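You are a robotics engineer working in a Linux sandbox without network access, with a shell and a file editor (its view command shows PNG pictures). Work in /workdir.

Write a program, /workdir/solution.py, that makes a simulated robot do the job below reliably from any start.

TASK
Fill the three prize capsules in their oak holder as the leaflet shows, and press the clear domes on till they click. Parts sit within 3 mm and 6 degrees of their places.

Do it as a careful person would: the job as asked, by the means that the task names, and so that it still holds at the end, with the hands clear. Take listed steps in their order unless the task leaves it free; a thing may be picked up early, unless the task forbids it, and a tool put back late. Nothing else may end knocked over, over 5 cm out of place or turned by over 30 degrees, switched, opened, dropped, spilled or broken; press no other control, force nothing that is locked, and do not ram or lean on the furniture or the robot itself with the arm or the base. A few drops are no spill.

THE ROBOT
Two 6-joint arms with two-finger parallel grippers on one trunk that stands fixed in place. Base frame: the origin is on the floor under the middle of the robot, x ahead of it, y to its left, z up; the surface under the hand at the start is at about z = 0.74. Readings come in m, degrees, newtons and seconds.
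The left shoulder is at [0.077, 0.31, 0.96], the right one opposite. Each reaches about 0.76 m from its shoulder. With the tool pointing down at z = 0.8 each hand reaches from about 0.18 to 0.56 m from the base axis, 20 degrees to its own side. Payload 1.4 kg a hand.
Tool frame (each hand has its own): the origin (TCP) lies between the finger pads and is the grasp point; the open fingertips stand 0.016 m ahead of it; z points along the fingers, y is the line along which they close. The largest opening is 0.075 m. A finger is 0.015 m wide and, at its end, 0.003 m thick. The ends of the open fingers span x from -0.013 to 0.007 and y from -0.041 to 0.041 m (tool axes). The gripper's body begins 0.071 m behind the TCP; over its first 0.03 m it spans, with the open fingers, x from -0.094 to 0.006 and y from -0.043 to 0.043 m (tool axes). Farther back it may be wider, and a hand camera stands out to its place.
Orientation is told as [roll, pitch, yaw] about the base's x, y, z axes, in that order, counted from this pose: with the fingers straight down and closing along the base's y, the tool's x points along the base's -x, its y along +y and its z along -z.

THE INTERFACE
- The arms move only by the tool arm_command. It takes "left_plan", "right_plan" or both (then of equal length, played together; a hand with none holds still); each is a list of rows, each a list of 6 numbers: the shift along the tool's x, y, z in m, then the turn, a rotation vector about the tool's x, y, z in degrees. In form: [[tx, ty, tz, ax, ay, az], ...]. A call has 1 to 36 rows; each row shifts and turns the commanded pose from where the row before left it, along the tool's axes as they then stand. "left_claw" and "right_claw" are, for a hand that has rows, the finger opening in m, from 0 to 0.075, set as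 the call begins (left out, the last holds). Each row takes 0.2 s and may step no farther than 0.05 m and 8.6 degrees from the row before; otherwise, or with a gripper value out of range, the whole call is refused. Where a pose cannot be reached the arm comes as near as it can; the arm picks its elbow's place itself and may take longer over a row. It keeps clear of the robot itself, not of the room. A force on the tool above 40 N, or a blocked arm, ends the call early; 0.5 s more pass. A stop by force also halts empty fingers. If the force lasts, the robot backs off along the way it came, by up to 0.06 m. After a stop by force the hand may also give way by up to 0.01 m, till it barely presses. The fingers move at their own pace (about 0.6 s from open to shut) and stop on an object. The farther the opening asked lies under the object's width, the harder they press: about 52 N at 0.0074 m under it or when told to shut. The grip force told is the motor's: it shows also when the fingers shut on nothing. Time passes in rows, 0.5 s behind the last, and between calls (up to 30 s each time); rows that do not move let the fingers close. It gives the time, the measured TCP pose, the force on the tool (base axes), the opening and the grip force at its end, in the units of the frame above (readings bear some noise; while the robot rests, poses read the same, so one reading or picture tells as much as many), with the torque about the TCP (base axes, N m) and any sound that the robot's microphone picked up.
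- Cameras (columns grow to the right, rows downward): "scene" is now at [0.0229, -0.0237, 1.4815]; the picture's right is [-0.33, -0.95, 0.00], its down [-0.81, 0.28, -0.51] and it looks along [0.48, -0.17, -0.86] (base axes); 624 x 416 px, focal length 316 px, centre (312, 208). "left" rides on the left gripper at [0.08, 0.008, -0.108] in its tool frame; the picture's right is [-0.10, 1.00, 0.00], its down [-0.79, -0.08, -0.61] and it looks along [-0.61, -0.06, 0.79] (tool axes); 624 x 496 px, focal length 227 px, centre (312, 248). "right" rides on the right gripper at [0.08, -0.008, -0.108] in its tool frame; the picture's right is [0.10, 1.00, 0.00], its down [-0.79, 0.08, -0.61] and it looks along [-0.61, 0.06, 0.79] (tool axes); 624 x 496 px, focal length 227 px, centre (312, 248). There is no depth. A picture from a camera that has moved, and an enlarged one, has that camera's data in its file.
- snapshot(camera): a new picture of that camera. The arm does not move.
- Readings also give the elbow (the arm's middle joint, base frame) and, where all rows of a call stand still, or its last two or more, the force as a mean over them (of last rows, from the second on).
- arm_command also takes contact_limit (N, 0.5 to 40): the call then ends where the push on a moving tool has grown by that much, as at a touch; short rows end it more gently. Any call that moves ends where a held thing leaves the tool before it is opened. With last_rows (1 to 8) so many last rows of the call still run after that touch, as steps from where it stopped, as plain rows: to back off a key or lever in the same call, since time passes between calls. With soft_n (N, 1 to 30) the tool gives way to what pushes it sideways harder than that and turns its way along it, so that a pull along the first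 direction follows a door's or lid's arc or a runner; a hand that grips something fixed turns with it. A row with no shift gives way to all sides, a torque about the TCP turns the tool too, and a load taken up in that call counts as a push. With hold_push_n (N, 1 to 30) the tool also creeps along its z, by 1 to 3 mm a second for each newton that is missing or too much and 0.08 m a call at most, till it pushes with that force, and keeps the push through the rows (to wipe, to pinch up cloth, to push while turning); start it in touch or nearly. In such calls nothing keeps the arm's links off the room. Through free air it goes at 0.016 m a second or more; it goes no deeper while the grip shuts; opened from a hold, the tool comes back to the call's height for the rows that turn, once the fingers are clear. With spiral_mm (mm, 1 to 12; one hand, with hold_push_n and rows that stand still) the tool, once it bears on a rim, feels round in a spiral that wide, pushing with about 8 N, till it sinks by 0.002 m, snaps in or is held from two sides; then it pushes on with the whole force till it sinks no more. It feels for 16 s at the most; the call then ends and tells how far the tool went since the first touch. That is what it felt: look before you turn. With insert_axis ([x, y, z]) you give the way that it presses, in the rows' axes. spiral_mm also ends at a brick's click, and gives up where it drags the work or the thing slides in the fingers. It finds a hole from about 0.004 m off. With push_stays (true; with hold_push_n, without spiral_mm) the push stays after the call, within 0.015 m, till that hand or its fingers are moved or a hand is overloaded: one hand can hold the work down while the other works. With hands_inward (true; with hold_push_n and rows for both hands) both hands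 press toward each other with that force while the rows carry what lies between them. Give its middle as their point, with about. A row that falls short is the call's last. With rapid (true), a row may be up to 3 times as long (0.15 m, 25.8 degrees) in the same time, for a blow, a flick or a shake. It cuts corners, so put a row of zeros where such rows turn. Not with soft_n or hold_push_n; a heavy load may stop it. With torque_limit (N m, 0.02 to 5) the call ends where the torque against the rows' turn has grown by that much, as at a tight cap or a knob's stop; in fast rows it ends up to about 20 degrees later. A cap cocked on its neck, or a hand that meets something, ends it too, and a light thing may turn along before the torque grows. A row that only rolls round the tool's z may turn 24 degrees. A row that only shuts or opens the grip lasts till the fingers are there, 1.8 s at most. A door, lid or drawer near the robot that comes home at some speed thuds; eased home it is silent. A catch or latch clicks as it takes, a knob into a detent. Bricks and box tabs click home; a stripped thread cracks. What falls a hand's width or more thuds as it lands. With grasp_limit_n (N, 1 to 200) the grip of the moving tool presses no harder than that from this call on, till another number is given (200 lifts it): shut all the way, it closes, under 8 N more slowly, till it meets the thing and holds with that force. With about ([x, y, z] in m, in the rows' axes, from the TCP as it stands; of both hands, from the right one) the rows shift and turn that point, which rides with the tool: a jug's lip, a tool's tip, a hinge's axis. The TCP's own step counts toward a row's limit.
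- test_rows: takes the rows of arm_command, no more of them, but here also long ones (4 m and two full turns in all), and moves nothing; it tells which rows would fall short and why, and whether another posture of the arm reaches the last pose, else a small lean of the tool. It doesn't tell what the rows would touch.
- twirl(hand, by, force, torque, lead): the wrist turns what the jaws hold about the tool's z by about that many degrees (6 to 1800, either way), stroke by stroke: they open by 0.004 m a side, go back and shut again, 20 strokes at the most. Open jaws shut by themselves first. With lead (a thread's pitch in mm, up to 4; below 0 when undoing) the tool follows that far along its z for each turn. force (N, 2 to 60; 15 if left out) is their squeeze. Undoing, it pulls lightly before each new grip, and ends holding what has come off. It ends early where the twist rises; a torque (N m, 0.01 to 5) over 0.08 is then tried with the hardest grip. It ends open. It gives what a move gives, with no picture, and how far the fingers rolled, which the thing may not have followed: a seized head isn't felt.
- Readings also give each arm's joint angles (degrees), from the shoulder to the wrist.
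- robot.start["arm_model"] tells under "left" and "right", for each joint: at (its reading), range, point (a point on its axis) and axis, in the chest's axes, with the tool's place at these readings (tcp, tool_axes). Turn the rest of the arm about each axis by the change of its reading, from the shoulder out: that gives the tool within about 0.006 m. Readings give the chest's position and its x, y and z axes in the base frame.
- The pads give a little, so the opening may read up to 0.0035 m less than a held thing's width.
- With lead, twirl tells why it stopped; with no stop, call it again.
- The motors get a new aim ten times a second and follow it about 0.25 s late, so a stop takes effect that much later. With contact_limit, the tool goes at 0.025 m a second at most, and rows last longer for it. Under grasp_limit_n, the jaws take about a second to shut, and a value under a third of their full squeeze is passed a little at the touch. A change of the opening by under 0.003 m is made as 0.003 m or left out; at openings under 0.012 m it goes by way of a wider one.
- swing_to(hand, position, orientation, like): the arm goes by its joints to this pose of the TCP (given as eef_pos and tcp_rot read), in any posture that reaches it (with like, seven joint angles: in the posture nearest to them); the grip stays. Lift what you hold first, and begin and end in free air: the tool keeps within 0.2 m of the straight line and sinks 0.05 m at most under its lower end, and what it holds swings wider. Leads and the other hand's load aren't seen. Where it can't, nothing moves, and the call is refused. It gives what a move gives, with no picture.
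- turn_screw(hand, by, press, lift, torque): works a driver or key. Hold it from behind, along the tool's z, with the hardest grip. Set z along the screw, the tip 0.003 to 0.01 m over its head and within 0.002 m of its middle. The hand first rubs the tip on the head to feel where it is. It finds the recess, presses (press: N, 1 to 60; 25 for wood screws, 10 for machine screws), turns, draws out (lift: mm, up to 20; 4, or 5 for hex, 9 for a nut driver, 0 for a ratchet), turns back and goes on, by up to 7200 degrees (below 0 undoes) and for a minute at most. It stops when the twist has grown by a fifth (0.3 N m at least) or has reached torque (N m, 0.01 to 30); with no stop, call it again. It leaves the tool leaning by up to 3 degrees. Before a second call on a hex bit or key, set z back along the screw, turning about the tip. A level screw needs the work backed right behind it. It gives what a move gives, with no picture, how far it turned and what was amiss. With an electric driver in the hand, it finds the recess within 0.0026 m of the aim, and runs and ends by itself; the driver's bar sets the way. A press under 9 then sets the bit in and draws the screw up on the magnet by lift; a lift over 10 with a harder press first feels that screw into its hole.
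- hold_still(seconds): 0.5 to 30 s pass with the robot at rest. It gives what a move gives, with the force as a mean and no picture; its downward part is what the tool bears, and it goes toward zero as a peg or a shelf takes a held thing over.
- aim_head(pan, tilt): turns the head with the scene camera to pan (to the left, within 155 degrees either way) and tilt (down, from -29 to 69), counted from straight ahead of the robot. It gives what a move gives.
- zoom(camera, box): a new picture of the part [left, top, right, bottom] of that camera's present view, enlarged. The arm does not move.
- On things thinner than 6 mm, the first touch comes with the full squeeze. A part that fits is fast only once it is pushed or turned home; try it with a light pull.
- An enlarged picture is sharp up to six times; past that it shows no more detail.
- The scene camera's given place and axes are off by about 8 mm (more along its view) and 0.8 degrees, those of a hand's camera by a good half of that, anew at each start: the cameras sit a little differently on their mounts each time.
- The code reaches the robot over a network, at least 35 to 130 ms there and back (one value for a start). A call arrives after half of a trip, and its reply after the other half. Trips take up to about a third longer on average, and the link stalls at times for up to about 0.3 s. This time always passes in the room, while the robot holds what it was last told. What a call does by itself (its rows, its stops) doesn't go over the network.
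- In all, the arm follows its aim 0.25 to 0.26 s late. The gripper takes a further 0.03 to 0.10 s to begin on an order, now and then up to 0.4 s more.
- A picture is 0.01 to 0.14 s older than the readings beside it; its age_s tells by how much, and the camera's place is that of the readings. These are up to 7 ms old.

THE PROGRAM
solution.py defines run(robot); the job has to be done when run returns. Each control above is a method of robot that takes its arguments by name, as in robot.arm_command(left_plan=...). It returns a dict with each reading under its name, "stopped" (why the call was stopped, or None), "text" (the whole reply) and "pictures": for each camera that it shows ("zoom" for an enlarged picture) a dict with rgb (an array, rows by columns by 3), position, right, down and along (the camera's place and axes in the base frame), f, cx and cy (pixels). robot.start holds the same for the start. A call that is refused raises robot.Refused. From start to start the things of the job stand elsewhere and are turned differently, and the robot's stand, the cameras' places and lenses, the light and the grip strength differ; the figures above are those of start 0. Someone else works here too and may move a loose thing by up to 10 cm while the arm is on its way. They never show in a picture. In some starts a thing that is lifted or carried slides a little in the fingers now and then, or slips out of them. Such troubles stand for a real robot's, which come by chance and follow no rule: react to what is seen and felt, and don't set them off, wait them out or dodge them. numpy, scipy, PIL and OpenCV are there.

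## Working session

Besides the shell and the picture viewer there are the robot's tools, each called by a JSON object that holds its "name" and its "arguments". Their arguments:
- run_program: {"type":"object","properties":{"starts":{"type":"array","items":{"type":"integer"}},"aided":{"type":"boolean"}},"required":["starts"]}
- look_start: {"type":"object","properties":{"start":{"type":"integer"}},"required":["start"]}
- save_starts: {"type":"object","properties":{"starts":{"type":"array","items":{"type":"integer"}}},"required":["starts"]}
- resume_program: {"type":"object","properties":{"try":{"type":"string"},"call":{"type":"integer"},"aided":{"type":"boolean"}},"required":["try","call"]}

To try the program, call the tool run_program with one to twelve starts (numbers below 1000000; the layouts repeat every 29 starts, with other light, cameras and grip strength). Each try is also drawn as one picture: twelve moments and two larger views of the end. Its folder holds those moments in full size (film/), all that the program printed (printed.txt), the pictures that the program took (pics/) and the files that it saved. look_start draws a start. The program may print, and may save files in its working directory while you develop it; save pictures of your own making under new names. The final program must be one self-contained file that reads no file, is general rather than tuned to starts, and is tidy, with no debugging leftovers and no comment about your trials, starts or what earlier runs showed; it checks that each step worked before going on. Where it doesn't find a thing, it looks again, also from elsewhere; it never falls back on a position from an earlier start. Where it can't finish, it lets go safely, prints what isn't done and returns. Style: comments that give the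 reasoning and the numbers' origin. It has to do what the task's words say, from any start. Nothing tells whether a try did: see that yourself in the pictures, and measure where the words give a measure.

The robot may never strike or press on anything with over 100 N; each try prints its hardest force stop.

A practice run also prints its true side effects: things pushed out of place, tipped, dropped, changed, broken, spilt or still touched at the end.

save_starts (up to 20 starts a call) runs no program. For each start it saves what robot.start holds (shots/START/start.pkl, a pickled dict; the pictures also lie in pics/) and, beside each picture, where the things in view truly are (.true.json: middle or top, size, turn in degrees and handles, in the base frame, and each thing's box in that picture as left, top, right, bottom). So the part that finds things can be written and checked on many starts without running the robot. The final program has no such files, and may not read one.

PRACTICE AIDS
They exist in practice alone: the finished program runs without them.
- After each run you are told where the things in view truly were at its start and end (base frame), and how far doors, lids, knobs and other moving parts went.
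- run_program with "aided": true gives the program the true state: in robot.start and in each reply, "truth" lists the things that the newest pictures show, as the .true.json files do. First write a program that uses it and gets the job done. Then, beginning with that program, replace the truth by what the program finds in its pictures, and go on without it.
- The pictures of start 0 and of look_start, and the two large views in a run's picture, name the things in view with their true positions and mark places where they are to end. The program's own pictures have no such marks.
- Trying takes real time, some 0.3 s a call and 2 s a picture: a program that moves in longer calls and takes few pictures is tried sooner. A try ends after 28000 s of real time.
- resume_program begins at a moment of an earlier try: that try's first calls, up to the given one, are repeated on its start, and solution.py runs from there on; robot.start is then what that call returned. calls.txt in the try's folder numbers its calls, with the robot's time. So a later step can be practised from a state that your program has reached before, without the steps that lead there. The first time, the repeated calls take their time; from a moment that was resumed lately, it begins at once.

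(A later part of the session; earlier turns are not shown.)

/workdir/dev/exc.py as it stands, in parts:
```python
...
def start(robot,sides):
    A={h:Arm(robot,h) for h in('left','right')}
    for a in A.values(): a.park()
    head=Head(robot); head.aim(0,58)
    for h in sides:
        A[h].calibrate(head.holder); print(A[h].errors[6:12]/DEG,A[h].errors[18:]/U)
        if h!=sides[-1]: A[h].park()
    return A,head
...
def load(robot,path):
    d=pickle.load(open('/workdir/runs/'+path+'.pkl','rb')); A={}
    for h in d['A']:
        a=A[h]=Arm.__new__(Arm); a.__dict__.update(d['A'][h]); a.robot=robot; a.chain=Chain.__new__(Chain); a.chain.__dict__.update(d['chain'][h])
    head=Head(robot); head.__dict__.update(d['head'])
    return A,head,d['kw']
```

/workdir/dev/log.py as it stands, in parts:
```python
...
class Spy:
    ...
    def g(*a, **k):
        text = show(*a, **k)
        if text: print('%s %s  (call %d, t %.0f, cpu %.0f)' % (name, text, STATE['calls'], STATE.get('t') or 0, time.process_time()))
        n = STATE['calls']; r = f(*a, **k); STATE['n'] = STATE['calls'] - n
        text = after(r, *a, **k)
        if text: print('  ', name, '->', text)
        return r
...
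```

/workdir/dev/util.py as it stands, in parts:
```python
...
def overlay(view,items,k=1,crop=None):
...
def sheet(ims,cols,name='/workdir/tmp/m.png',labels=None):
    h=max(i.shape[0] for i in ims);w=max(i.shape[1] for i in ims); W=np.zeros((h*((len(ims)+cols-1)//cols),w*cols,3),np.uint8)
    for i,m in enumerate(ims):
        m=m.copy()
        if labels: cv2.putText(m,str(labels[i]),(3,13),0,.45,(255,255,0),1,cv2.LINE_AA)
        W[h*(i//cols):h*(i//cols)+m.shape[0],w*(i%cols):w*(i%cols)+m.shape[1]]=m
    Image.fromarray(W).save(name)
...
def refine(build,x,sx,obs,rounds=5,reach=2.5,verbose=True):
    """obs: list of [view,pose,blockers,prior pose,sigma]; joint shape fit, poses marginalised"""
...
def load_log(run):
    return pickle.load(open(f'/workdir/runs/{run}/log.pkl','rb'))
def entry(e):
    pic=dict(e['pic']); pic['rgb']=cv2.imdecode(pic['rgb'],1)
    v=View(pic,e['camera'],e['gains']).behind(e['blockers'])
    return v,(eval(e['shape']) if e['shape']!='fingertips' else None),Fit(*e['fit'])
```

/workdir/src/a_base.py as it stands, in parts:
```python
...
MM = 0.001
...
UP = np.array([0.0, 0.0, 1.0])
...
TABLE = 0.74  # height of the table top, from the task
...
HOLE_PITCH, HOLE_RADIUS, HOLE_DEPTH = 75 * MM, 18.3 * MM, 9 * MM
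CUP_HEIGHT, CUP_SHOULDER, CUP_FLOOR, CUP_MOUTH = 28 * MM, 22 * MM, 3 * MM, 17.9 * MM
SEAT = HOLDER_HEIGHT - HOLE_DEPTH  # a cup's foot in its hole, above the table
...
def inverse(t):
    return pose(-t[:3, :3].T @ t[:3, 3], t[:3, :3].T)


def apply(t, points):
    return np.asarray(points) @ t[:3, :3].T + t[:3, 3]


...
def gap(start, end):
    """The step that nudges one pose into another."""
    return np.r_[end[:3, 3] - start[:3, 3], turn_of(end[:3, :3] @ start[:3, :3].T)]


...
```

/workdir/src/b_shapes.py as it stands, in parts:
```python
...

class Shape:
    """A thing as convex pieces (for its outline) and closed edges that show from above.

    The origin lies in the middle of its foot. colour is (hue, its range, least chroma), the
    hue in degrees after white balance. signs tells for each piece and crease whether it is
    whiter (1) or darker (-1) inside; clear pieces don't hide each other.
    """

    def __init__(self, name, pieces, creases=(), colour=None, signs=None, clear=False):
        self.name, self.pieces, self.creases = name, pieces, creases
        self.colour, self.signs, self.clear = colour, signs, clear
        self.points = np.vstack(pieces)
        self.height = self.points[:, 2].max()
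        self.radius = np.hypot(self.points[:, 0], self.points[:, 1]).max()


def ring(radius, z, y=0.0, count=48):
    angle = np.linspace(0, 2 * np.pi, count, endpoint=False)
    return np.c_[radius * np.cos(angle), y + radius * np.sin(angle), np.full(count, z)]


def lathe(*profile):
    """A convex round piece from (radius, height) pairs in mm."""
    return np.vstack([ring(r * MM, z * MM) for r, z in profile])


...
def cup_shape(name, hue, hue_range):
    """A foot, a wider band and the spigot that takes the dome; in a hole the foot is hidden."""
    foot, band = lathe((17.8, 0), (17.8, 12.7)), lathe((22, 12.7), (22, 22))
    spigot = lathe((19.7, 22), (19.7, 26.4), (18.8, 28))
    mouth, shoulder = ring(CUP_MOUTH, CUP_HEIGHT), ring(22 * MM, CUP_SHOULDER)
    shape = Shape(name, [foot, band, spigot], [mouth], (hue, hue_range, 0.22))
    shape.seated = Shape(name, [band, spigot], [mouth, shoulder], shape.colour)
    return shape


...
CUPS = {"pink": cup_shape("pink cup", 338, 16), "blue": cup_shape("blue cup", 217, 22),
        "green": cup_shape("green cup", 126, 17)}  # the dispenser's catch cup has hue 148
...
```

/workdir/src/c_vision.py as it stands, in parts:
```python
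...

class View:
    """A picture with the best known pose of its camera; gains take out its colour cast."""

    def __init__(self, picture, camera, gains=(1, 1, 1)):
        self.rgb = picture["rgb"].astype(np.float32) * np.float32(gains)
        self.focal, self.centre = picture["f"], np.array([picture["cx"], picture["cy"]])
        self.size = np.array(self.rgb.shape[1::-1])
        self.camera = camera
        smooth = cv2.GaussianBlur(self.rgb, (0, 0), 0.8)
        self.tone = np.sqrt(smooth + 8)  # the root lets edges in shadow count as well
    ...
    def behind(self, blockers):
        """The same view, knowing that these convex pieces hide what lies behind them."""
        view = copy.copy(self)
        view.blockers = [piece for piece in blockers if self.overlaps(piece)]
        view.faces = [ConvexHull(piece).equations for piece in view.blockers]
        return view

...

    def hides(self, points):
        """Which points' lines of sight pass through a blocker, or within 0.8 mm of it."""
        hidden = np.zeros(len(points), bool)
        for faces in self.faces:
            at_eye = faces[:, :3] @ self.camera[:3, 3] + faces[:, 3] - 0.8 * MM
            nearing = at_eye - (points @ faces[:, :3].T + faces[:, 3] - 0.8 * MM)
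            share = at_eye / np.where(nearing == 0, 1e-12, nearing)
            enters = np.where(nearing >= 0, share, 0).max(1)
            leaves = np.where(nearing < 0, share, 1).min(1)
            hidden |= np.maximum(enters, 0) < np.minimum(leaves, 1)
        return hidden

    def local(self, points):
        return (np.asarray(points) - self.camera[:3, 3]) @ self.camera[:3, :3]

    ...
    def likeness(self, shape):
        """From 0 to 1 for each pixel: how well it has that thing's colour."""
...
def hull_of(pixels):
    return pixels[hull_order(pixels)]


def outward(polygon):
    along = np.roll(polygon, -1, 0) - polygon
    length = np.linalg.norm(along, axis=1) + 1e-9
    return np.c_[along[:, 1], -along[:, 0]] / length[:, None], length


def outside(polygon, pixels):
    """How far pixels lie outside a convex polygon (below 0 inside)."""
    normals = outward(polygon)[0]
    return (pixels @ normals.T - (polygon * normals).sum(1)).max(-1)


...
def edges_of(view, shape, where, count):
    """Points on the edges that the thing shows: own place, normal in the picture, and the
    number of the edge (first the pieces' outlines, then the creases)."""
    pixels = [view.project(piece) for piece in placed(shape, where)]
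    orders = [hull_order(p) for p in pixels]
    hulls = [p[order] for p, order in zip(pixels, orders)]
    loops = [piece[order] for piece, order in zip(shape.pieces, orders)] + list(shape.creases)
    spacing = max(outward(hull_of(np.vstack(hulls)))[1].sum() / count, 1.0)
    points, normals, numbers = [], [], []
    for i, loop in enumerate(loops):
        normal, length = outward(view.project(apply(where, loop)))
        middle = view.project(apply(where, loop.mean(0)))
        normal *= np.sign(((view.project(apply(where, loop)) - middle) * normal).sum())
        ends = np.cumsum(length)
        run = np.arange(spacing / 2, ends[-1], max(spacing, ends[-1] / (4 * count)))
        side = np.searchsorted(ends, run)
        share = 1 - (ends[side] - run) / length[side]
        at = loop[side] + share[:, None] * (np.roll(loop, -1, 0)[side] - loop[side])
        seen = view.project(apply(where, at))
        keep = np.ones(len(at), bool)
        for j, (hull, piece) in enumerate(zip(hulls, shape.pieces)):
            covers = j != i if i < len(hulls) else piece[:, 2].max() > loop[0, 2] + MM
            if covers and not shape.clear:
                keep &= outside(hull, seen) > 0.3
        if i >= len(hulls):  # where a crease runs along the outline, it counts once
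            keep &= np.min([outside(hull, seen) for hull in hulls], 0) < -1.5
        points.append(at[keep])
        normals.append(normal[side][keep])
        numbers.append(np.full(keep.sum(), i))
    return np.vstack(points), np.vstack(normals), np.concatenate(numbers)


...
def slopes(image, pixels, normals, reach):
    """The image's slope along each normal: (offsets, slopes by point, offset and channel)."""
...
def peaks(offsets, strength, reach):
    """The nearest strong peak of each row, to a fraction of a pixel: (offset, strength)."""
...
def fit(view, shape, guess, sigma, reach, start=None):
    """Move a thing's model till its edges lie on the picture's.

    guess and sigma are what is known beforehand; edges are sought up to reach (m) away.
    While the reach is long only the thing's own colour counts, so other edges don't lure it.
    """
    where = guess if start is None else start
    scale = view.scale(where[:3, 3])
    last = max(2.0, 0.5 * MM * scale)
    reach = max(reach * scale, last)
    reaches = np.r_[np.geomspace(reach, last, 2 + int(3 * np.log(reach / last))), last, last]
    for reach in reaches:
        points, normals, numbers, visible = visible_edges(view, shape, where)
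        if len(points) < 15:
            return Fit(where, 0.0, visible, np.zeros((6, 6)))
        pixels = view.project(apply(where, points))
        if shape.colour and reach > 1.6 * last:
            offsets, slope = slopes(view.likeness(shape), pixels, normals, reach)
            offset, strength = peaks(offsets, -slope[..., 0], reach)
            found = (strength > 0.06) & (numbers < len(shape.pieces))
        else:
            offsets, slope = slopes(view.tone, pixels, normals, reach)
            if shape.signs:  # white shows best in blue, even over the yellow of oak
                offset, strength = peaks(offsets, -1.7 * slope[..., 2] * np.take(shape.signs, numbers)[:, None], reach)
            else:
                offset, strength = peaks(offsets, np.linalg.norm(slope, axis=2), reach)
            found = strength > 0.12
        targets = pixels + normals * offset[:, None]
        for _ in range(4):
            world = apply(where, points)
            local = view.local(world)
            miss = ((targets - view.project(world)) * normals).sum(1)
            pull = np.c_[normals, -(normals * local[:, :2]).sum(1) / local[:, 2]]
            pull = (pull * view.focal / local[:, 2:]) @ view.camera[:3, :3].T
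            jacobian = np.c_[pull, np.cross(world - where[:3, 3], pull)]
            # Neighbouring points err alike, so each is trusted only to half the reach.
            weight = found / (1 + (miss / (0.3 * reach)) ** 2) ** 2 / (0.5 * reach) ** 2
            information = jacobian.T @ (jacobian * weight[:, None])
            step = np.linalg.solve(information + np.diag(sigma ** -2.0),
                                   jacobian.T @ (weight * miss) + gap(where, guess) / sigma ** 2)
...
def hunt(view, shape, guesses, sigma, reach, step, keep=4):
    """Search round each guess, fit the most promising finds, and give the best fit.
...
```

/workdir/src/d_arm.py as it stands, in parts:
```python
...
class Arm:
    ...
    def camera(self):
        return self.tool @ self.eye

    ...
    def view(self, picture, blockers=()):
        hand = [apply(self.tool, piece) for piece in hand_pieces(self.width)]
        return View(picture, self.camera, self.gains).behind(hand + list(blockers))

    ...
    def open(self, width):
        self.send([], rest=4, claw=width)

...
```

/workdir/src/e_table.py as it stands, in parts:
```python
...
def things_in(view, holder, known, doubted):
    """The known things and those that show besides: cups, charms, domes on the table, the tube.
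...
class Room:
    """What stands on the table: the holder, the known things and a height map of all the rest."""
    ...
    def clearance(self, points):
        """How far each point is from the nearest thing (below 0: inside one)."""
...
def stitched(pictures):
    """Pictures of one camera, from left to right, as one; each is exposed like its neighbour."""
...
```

View /workdir/tmp/m.png

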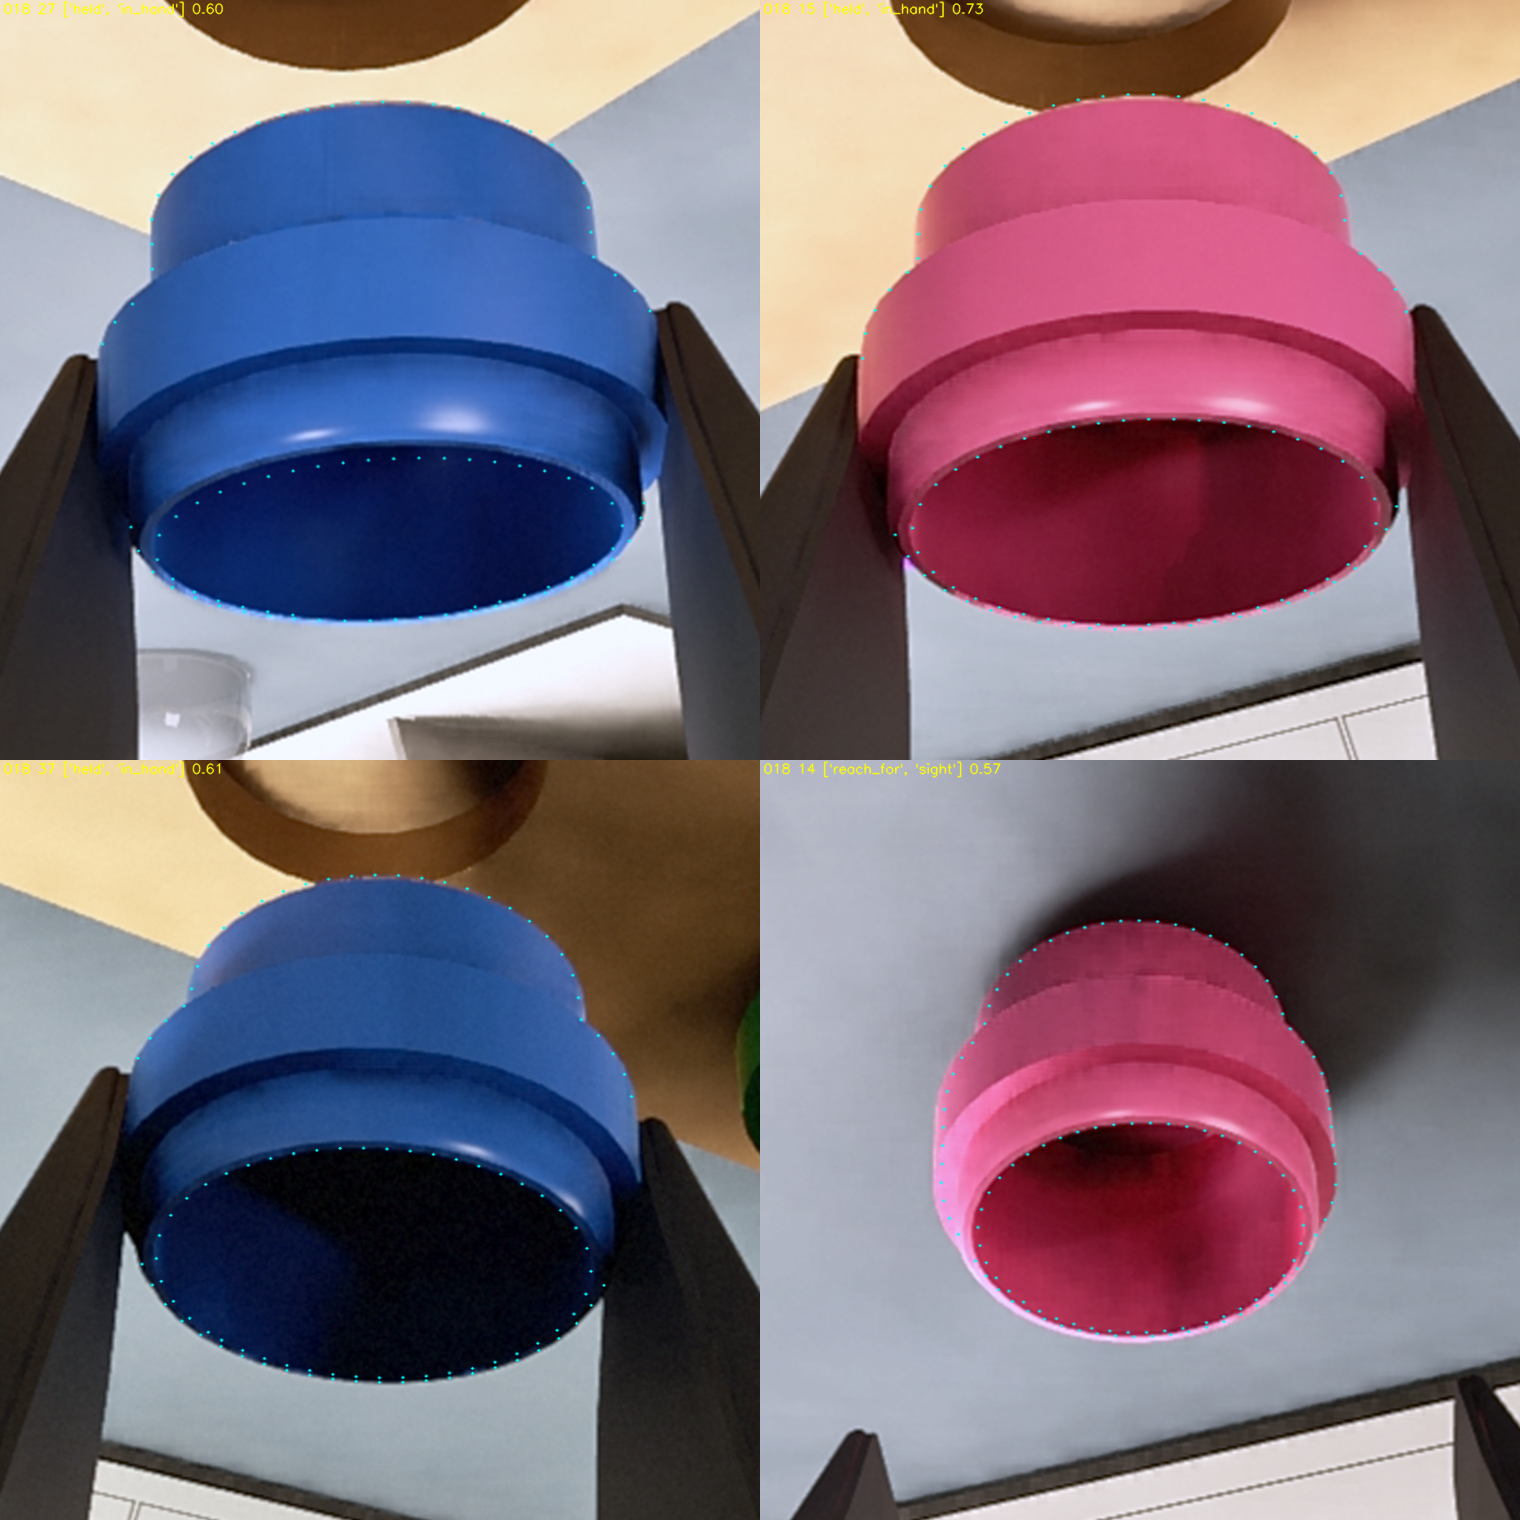

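```bash
cd /workdir && python3 - <<'E'
p='src/c_vision.py'; s=open(p).read()
a=s.index('    def hides(self, points):'); b=s.index('    def local(self, points):')
s=s[:a]+'''    def hides(self, points):
        """Which points' lines of sight pass through a blocker, or within 0.8 mm of it."""
        return obstructed(self.camera[:3, 3], points, self.faces, 0.8 * MM)

'''+s[b:]
s=s.replace('''class View:
''','''def obstructed(eye, points, solids, margin):
    """Which lines from the eye to the points cut one of these convex solids, grown by the margin."""
    hidden = np.zeros(len(points), bool)
    for faces in solids:
        at_eye = faces[:, :3] @ eye + faces[:, 3] - margin
        nearing = at_eye - (points @ faces[:, :3].T + faces[:, 3] - margin)
        share = at_eye / np.where(nearing == 0, 1e-12, nearing)
        enters = np.where(nearing >= 0, share, 0).max(1)
        leaves = np.where(nearing < 0, share, 1).min(1)
        hidden |= np.maximum(enters, 0) < np.minimum(leaves, 1)
    return hidden


class View:
''')
s=s.replace("view.faces = [ConvexHull(piece).equations for piece in view.blockers]","view.faces = [faces_of(piece) for piece in view.blockers]")
s=s.replace('''    spacing = max(outward(hull_of(np.vstack(hulls)))[1].sum() / count, 1.0)
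''','''    spacing = max(min(outward(hull_of(np.vstack(hulls)))[1].sum(), view.size.sum()) / count, 1.0)
    eye = apply(inverse(where), view.camera[:3, 3])
''')
a=s.index('        keep = np.ones(len(at), bool)'); b=s.index('        points.append(at[keep])')
s=s[:a]+'''        beyond = np.array([outside(hull, seen) for hull in hulls])
        if i < len(hulls):
            keep = np.all(np.delete(beyond, i, 0) > 0.3, 0) | shape.clear
        else:  # where a crease runs along the outline, it counts once
            keep = (beyond.min(0) < -1.5) & ~obstructed(eye, at, shape.solids, -0.05 * MM)
'''+s[b:]
a=s.index('        if shape.colour and reach > 1.6 * last:'); b=s.index('        targets = pixels + normals')
s=s[:a]+'''        offsets, slope = slopes(view.tone, pixels, normals, reach)
        if shape.signs:  # white shows best in blue, even over the yellow of oak
            contrast = -1.7 * slope[..., 2] * np.take(shape.signs, numbers)[:, None]
        else:
            contrast = np.linalg.norm(slope, axis=2)
        if shape.colour and reach > 2 * last:
            outline = numbers < len(shape.pieces)
            contrast[outline] = -2 * slopes(view.likeness(shape), pixels, normals, reach)[1][outline, :, 0]
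        offset, strength = peaks(offsets, contrast, reach)
        found = strength > 0.12
'''+s[b:]
s=s.replace("While the reach is long only the thing's own colour counts, so other edges don't lure it.","While the reach is long the outline is sought by its colour, so other edges don't lure it.")
open(p,'w').write(s)
p='src/b_shapes.py'; s=open(p).read()
s=s.replace('''class Shape:
''','''def faces_of(piece):
    """The planes that bound a convex piece."""
    return np.unique(ConvexHull(piece).equations.round(9), axis=0)


class Shape:
''').replace('''        self.points = np.vstack(pieces)
''','''        self.solids = [] if clear else [faces_of(piece) for piece in pieces]
        self.points = np.vstack(pieces)
''')
open(p,'w').write(s)
E
cat > t33.py <<'E'
exec(open('dev/util.py').read())
L=load_log('018_start0')
def build(x,col=CUPS['blue'].colour,which=(0,1,2,3)):
    fr,bz,sz,sr,cz,tr,mr=x
    cre=[ring(mr*MM,.028),ring(.022,sz*MM),ring(sr*MM,sz*MM),ring(.022,bz*MM)]
    return Shape('c',[lathe((fr,0),(fr,bz)),lathe((22,bz),(22,sz)),lathe((sr,sz),(sr,cz),(tr,28))],[cre[i] for i in which],col)
x=[17.8,12.7,22,19.7,26.4,18.8,17.9]
idx=[14,19,26,36,15,20,27,29,31,33,37]
obs=[]
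for i in idx:
    e=L[i]; v,sh,f=entry(e); g=hunt(v,build(x,sh.colour),e['guesses'],e['sigma'],e['reach'],e['step'])
    print(i,round(f.support,2),round(g.support,2),gap(f.where,g.where)/U)
    obs.append([v,g.where,v.blockers,e['guesses'][len(e['guesses'])//2],e['sigma']])
x=refine(lambda x:build(x,None),x,[.5]*7,obs,rounds=5)
sheet([overlay(o[0],[(build(x),o[1])],2.2,(o[1][:3,3]+UP*.014,760)) for o in (obs[0],obs[4],obs[6],obs[10])],2)
E
python3 t33.py
```

```text
14 0.57 0.9 [-1.81  0.14  1.93 -0.59 -0.29  0.  ]
19 0.85 0.9 [-0.09  0.04  0.08  0.01  0.02 -0.  ]
26 0.79 0.84 [-0.28  0.2  -0.08  0.28  0.4   0.  ]
36 0.76 0.83 [-0.19 -0.26  0.3   0.06  0.06 -0.  ]
15 0.73 0.89 [-0.11 -0.01  0.04 -0.03 -0.02 -0.  ]
20 0.67 0.86 [-0.1  -0.03  0.06 -0.07 -0.03  0.03]
27 0.6 0.83 [ 0.79 -0.02 -0.31  0.19 -2.   -0.  ]
29 0.73 0.85 [-0.01 -0.14 -0.01 -0.19 -0.07  0.01]
31 0.79 0.89 [-0.04 -0.    0.01  0.01 -0.11 -0.  ]
33 0.75 0.88 [ 0.1  -0.07 -0.05 -0.11 -0.08  0.  ]
37 0.61 0.86 [-0.61  0.15  0.77  0.27 -0.48  0.02]
0 [17.7  12.74 21.95 19.67 26.52 18.8  17.91] sup 0.863 rms 0.347
1 [17.61 12.78 21.94 19.66 26.59 18.79 17.92] sup 0.863 rms 0.32
2 [17.55 12.8  21.94 19.65 26.63 18.77 17.92] sup 0.867 rms 0.308
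3 [17.51 12.81 21.95 19.65 26.65 18.75 17.92] sup 0.868 rms 0.305
4 [17.49 12.81 21.95 19.65 26.68 18.71 17.92] sup 0.868 rms 0.303
sd [0.03 0.02 0.02 0.01 0.08 0.04 0.01] sups [0.86 0.9  0.86 0.87 0.9  0.85 0.84 0.85 0.88 0.88 0.86]
```

View /workdir/tmp/m.png

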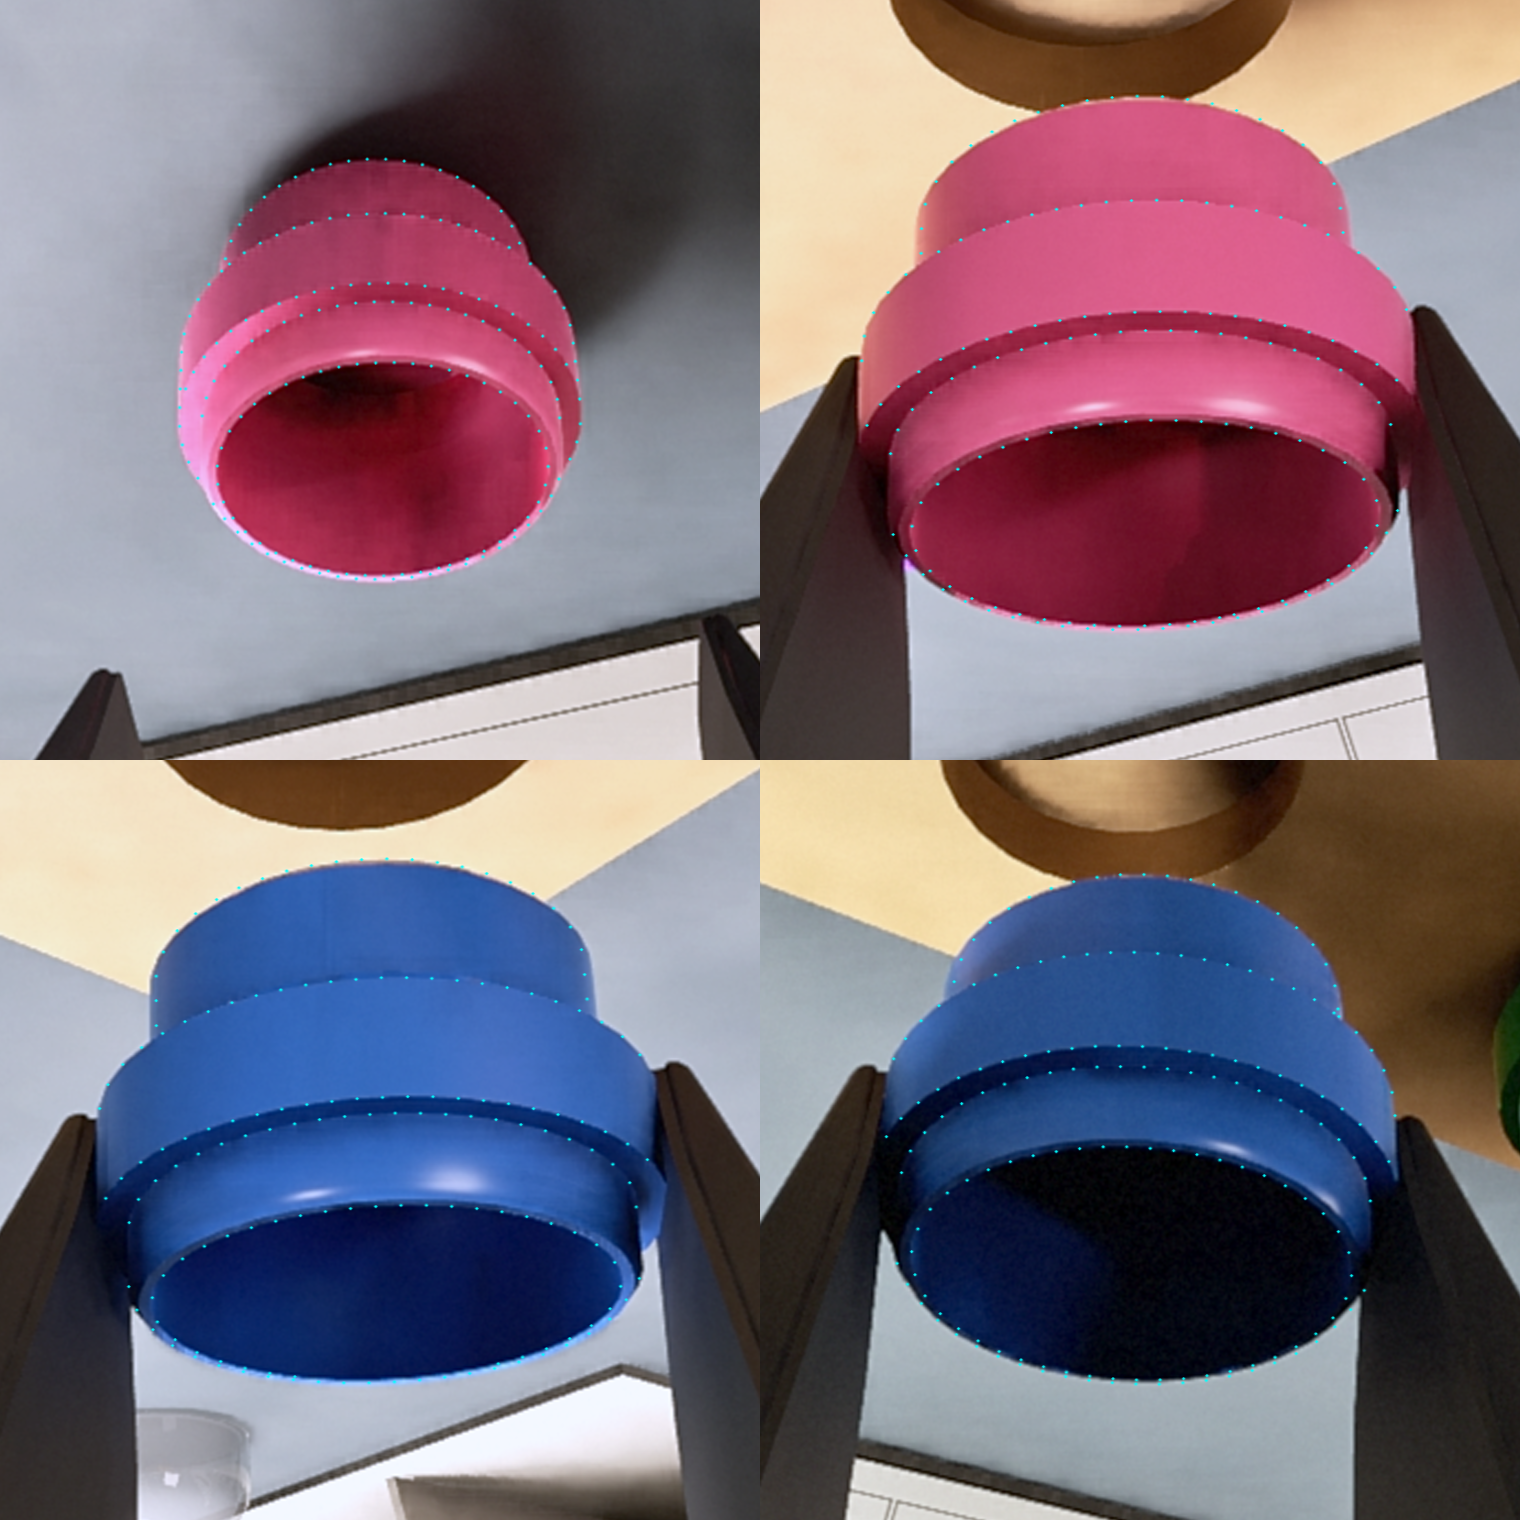

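```bash
cd /workdir && python3 - <<'E'
s=open('t33.py').read()
s=s.replace("fr,bz,sz,sr,cz,tr,mr=x","fr,bz,sz,sr,cz,tr,mr,f2,fz=x").replace("lathe((fr,0),(fr,bz))","lathe((fr,fz),(f2,bz))").replace("x=[17.8,12.7,22,19.7,26.4,18.8,17.9]","x=[17.2,12.8,22,19.65,26.7,18.7,17.92,18,0]").replace("[.5]*7","[.5]*9").replace("rounds=5","rounds=7")
open('t33.py','w').write(s)
E
python3 t33.py
```

```text
14 0.57 0.85 [-2.67  0.34  2.28 -0.48  0.45  0.  ]
19 0.85 0.86 [-0.56  0.26  0.39  0.26  0.39  0.  ]
26 0.79 0.86 [-0.85  0.35  0.2   0.37  0.73  0.  ]
36 0.76 0.86 [-0.35 -0.44 -0.19 -0.66  0.66  0.  ]
15 0.73 0.9 [-0.74  0.02  0.3  -0.03  0.22 -0.  ]
20 0.67 0.85 [-0.64  0.02  0.41 -0.04  0.13  0.03]
27 0.6 0.87 [ 0.44  0.05 -0.18  0.24 -1.93 -0.01]
29 0.73 0.88 [-1.07 -0.06  0.12 -0.15  0.67  0.03]
31 0.79 0.91 [-1.11  0.22  0.22  0.25  0.58 -0.  ]
33 0.75 0.9 [-0.97 -0.06  0.11 -0.12  0.67  0.  ]
37 0.61 0.86 [-1.03 -0.    0.59  0.03  0.33  0.02]
0 [17.33 12.84 21.97 19.64 26.7  18.61 17.92 17.97  0.12] sup 0.87 rms 0.321
1 [17.46 12.86 21.97 19.64 26.7  18.47 17.92 17.97  0.22] sup 0.885 rms 0.311
2 [17.57 12.85 21.96 19.64 26.66 18.25 17.92 17.97  0.28] sup 0.904 rms 0.304
3 [17.64 12.86 21.97 19.65 26.59 18.09 17.92 17.99  0.32] sup 0.925 rms 0.292
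4 [17.7  12.86 21.97 19.65 26.53 18.02 17.92 18.    0.38] sup 0.926 rms 0.285
5 [17.74 12.87 21.98 19.65 26.49 17.99 17.92 18.    0.43] sup 0.928 rms 0.285
6 [17.78 12.87 21.98 19.65 26.47 17.97 17.92 17.98  0.46] sup 0.93 rms 0.284
sd [0.04 0.03 0.02 0.01 0.06 0.06 0.02 0.15 0.05] sups [0.9  0.93 0.91 0.91 0.97 0.96 0.93 0.9  0.94 0.93 0.95]
```

```bash
cd /workdir && python3 - <<'E'
s=open('t33.py').read()
s=s.replace("lathe((fr,fz),(f2,bz))","lathe((fr,0),(f2,fz),(f2,bz))").replace("x=[17.2,12.8,22,19.65,26.7,18.7,17.92,18,0]","x=[16.8,12.87,22,19.65,26.5,18.6,17.92,17.9,1]").replace("[.5]*9","[.5,.5,.5,.5,.5,.01,.5,.5,.5]")
s=s.replace("sheet([overlay(o[0],[(build(x),o[1])],2.2,(o[1][:3,3]+UP*.014,760)) for o in (obs[0],obs[4],obs[6],obs[10])],2)","sheet([overlay(o[0],[(build(x),o[1])],5,(apply(o[1],p),500)) for o in (obs[4],obs[6]) for p in ([-.005,.016,.002],[-.005,-.016,.002],[0.002,-.018,.027])],3)")
open('t33.py','w').write(s)
E
python3 t33.py | tail -4
```

```text
4 [17.14 12.84 21.93 19.64 26.77 18.59 17.96 17.99  0.93] sup 0.905 rms 0.299
5 [17.15 12.84 21.93 19.64 26.8  18.59 17.96 17.99  0.92] sup 0.909 rms 0.299
6 [17.16 12.83 21.92 19.64 26.82 18.59 17.97 17.99  0.92] sup 0.911 rms 0.299
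sd [0.04 0.02 0.02 0.02 0.07 0.01 0.01 0.03 0.05] sups [0.88 0.91 0.89 0.91 0.92 0.91 0.92 0.91 0.93 0.94 0.91]
```

View /workdir/tmp/m.png

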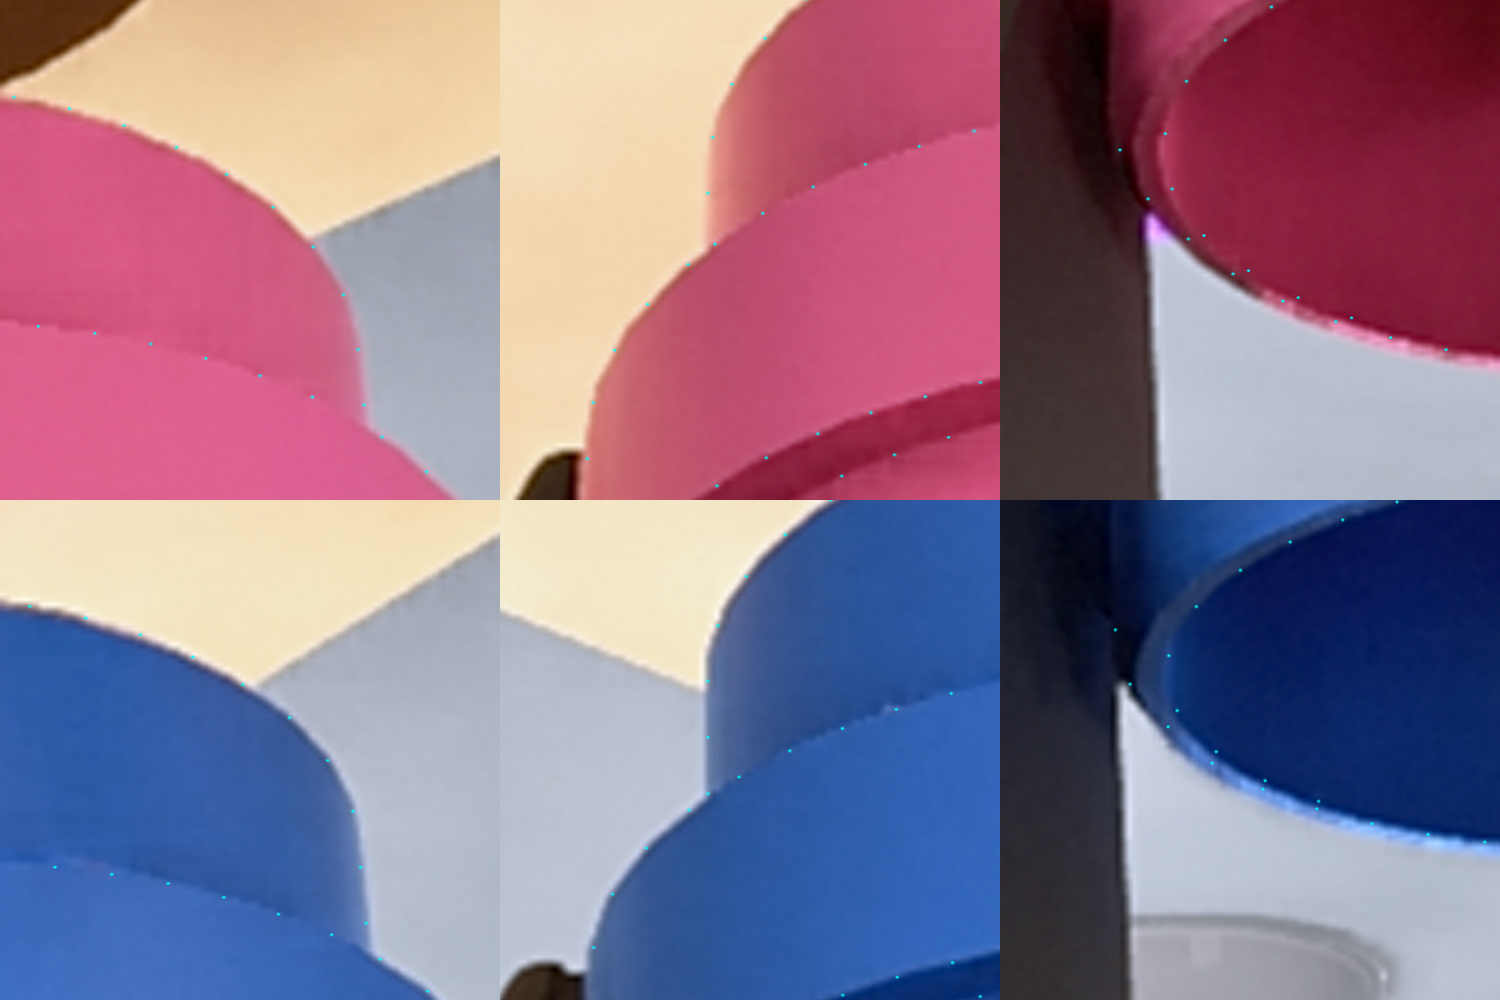

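```bash
cd /workdir && python3 - <<'E'
p='src/b_shapes.py'; s=open(p).read()
a=s.index('    foot, band = lathe((17.8, 0)'); b=s.index('    return shape',a)
s=s[:a]+'''    foot, band = lathe((17.1, 0), (18, 1), (18, 12.9)), lathe((22, 12.9), (22, 22))
    spigot = lathe((19.65, 22), (19.65, 26.8), (18.6, 28))
    creases = [ring(CUP_MOUTH, CUP_HEIGHT), ring(19.65 * MM, CUP_SHOULDER), ring(22 * MM, CUP_SHOULDER)]
    shape = Shape(name, [foot, band, spigot], creases + [ring(22 * MM, 12.9 * MM)], (hue, hue_range, 0.22))
    shape.seated = Shape(name, [band, spigot], creases, shape.colour)
'''+s[b:]
open(p,'w').write(s)
E
sed -i 's/3 \* MM, 17.9 \* MM/3 * MM, 18 * MM/' src/a_base.py
cat > t34.py <<'E'
exec(open('dev/util.py').read())
TC=pickle.load(open('tmp/scenetrue.pkl','rb'))
class R:
    Refused=KeyError
    def __init__(s,n): s.start=pickle.load(open(f'shots/{n}/start.pkl','rb'))
def room_of(n):
    L=pickle.load(open(f'runs/008_start{29+n}/log.pkl','rb')); H,C,G,T=TC[29+n]
    v=View(stitched(L['tiles']),C,G); return Room(v,H,things_in(v,H,[],[])),v
if __name__=='__main__':
  ims=[]
  for n in range(12):
    room,v=room_of(n); print(n,' '.join('%s(%d,%d)' % (t.shape.name.split()[0], *(t.where[:2, 3] / MM)) for t in room.things))
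    if n in (0,4,5,10):
        g=np.stack(np.meshgrid(np.arange(.8,.2,-.002),np.arange(.6,-.6,-.002),indexing='ij'),-1)
        Hm=np.zeros(g.shape[:2]); 
        for z in (1,5,10,19,27,45,70,100,150): Hm+=room.clearance(np.dstack([g,np.full(g.shape[:2],TABLE+z*MM)]))<=0
        ims.append(cv2.applyColorMap(np.uint8(Hm*28),cv2.COLORMAP_TURBO)[...,::-1])
  sheet(ims,2)
E
python3 t34.py
```

```text
0 pink(636,135) blue(551,163) green(447,219) star(459,-46) heart(389,89) flower(526,230) dome(513,-396) dome(652,-337) tube(556,346) dome(325,-199)
1 pink(277,214) blue(570,402) green(422,224) star(591,280) heart(385,-134) flower(474,360) dome(338,65) dome(538,-83) dome(564,-272) tube(506,444)
2 pink(480,257) blue(639,144) green(424,371) star(543,87) heart(373,144) flower(385,-112) tube(504,445) dome(374,-221) dome(515,-103) tube(493,-17)
3 pink(341,296) blue(534,244) green(453,291) star(535,-28) heart(357,5) flower(342,90) dome(566,117) dome(522,-93) dome(503,-203) tube(503,442)
4 pink(603,350) blue(478,193) green(398,83) star(510,70) heart(517,136) flower(487,262) dome(528,-295) dome(370,-73) tube(504,393) dome(439,-160)
5 pink(533,310) blue(492,233) green(394,296) star(686,99) heart(434,108) flower(654,-131) tube(527,106) dome(541,-274) tube(556,444) dome(554,-151) dome(492,-38)
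6 pink(495,246) blue(595,229) green(551,126) star(379,252) heart(414,361) flower(528,-90) dome(431,-273) dome(557,-179) tube(502,444) dome(437,-177)
7 pink(521,80) blue(320,107) green(603,0) star(512,-245) heart(517,161) flower(386,-133) tube(504,348) dome(609,-300) dome(617,-194) dome(406,-409)
8 pink(421,42) blue(571,207) green(366,172) star(446,-208) heart(635,-4) flower(521,141) tube(554,344) dome(623,-394) dome(426,-90) dome(453,-269)
9 pink(369,144) blue(589,370) green(514,200) star(585,123) heart(413,-14) flower(631,-35) dome(608,37) tube(504,394) dome(500,-216) dome(395,-119)
10 pink(578,283) blue(541,386) green(650,-2) star(359,310) heart(666,187) flower(382,160) dome(575,-105) dome(507,-75) tube(555,494) dome(428,-132)
11 pink(561,152) blue(579,276) green(324,-100) star(601,-361) heart(499,-335) flower(521,69) dome(590,51) dome(592,-424) tube(504,294) dome(452,-267)
```

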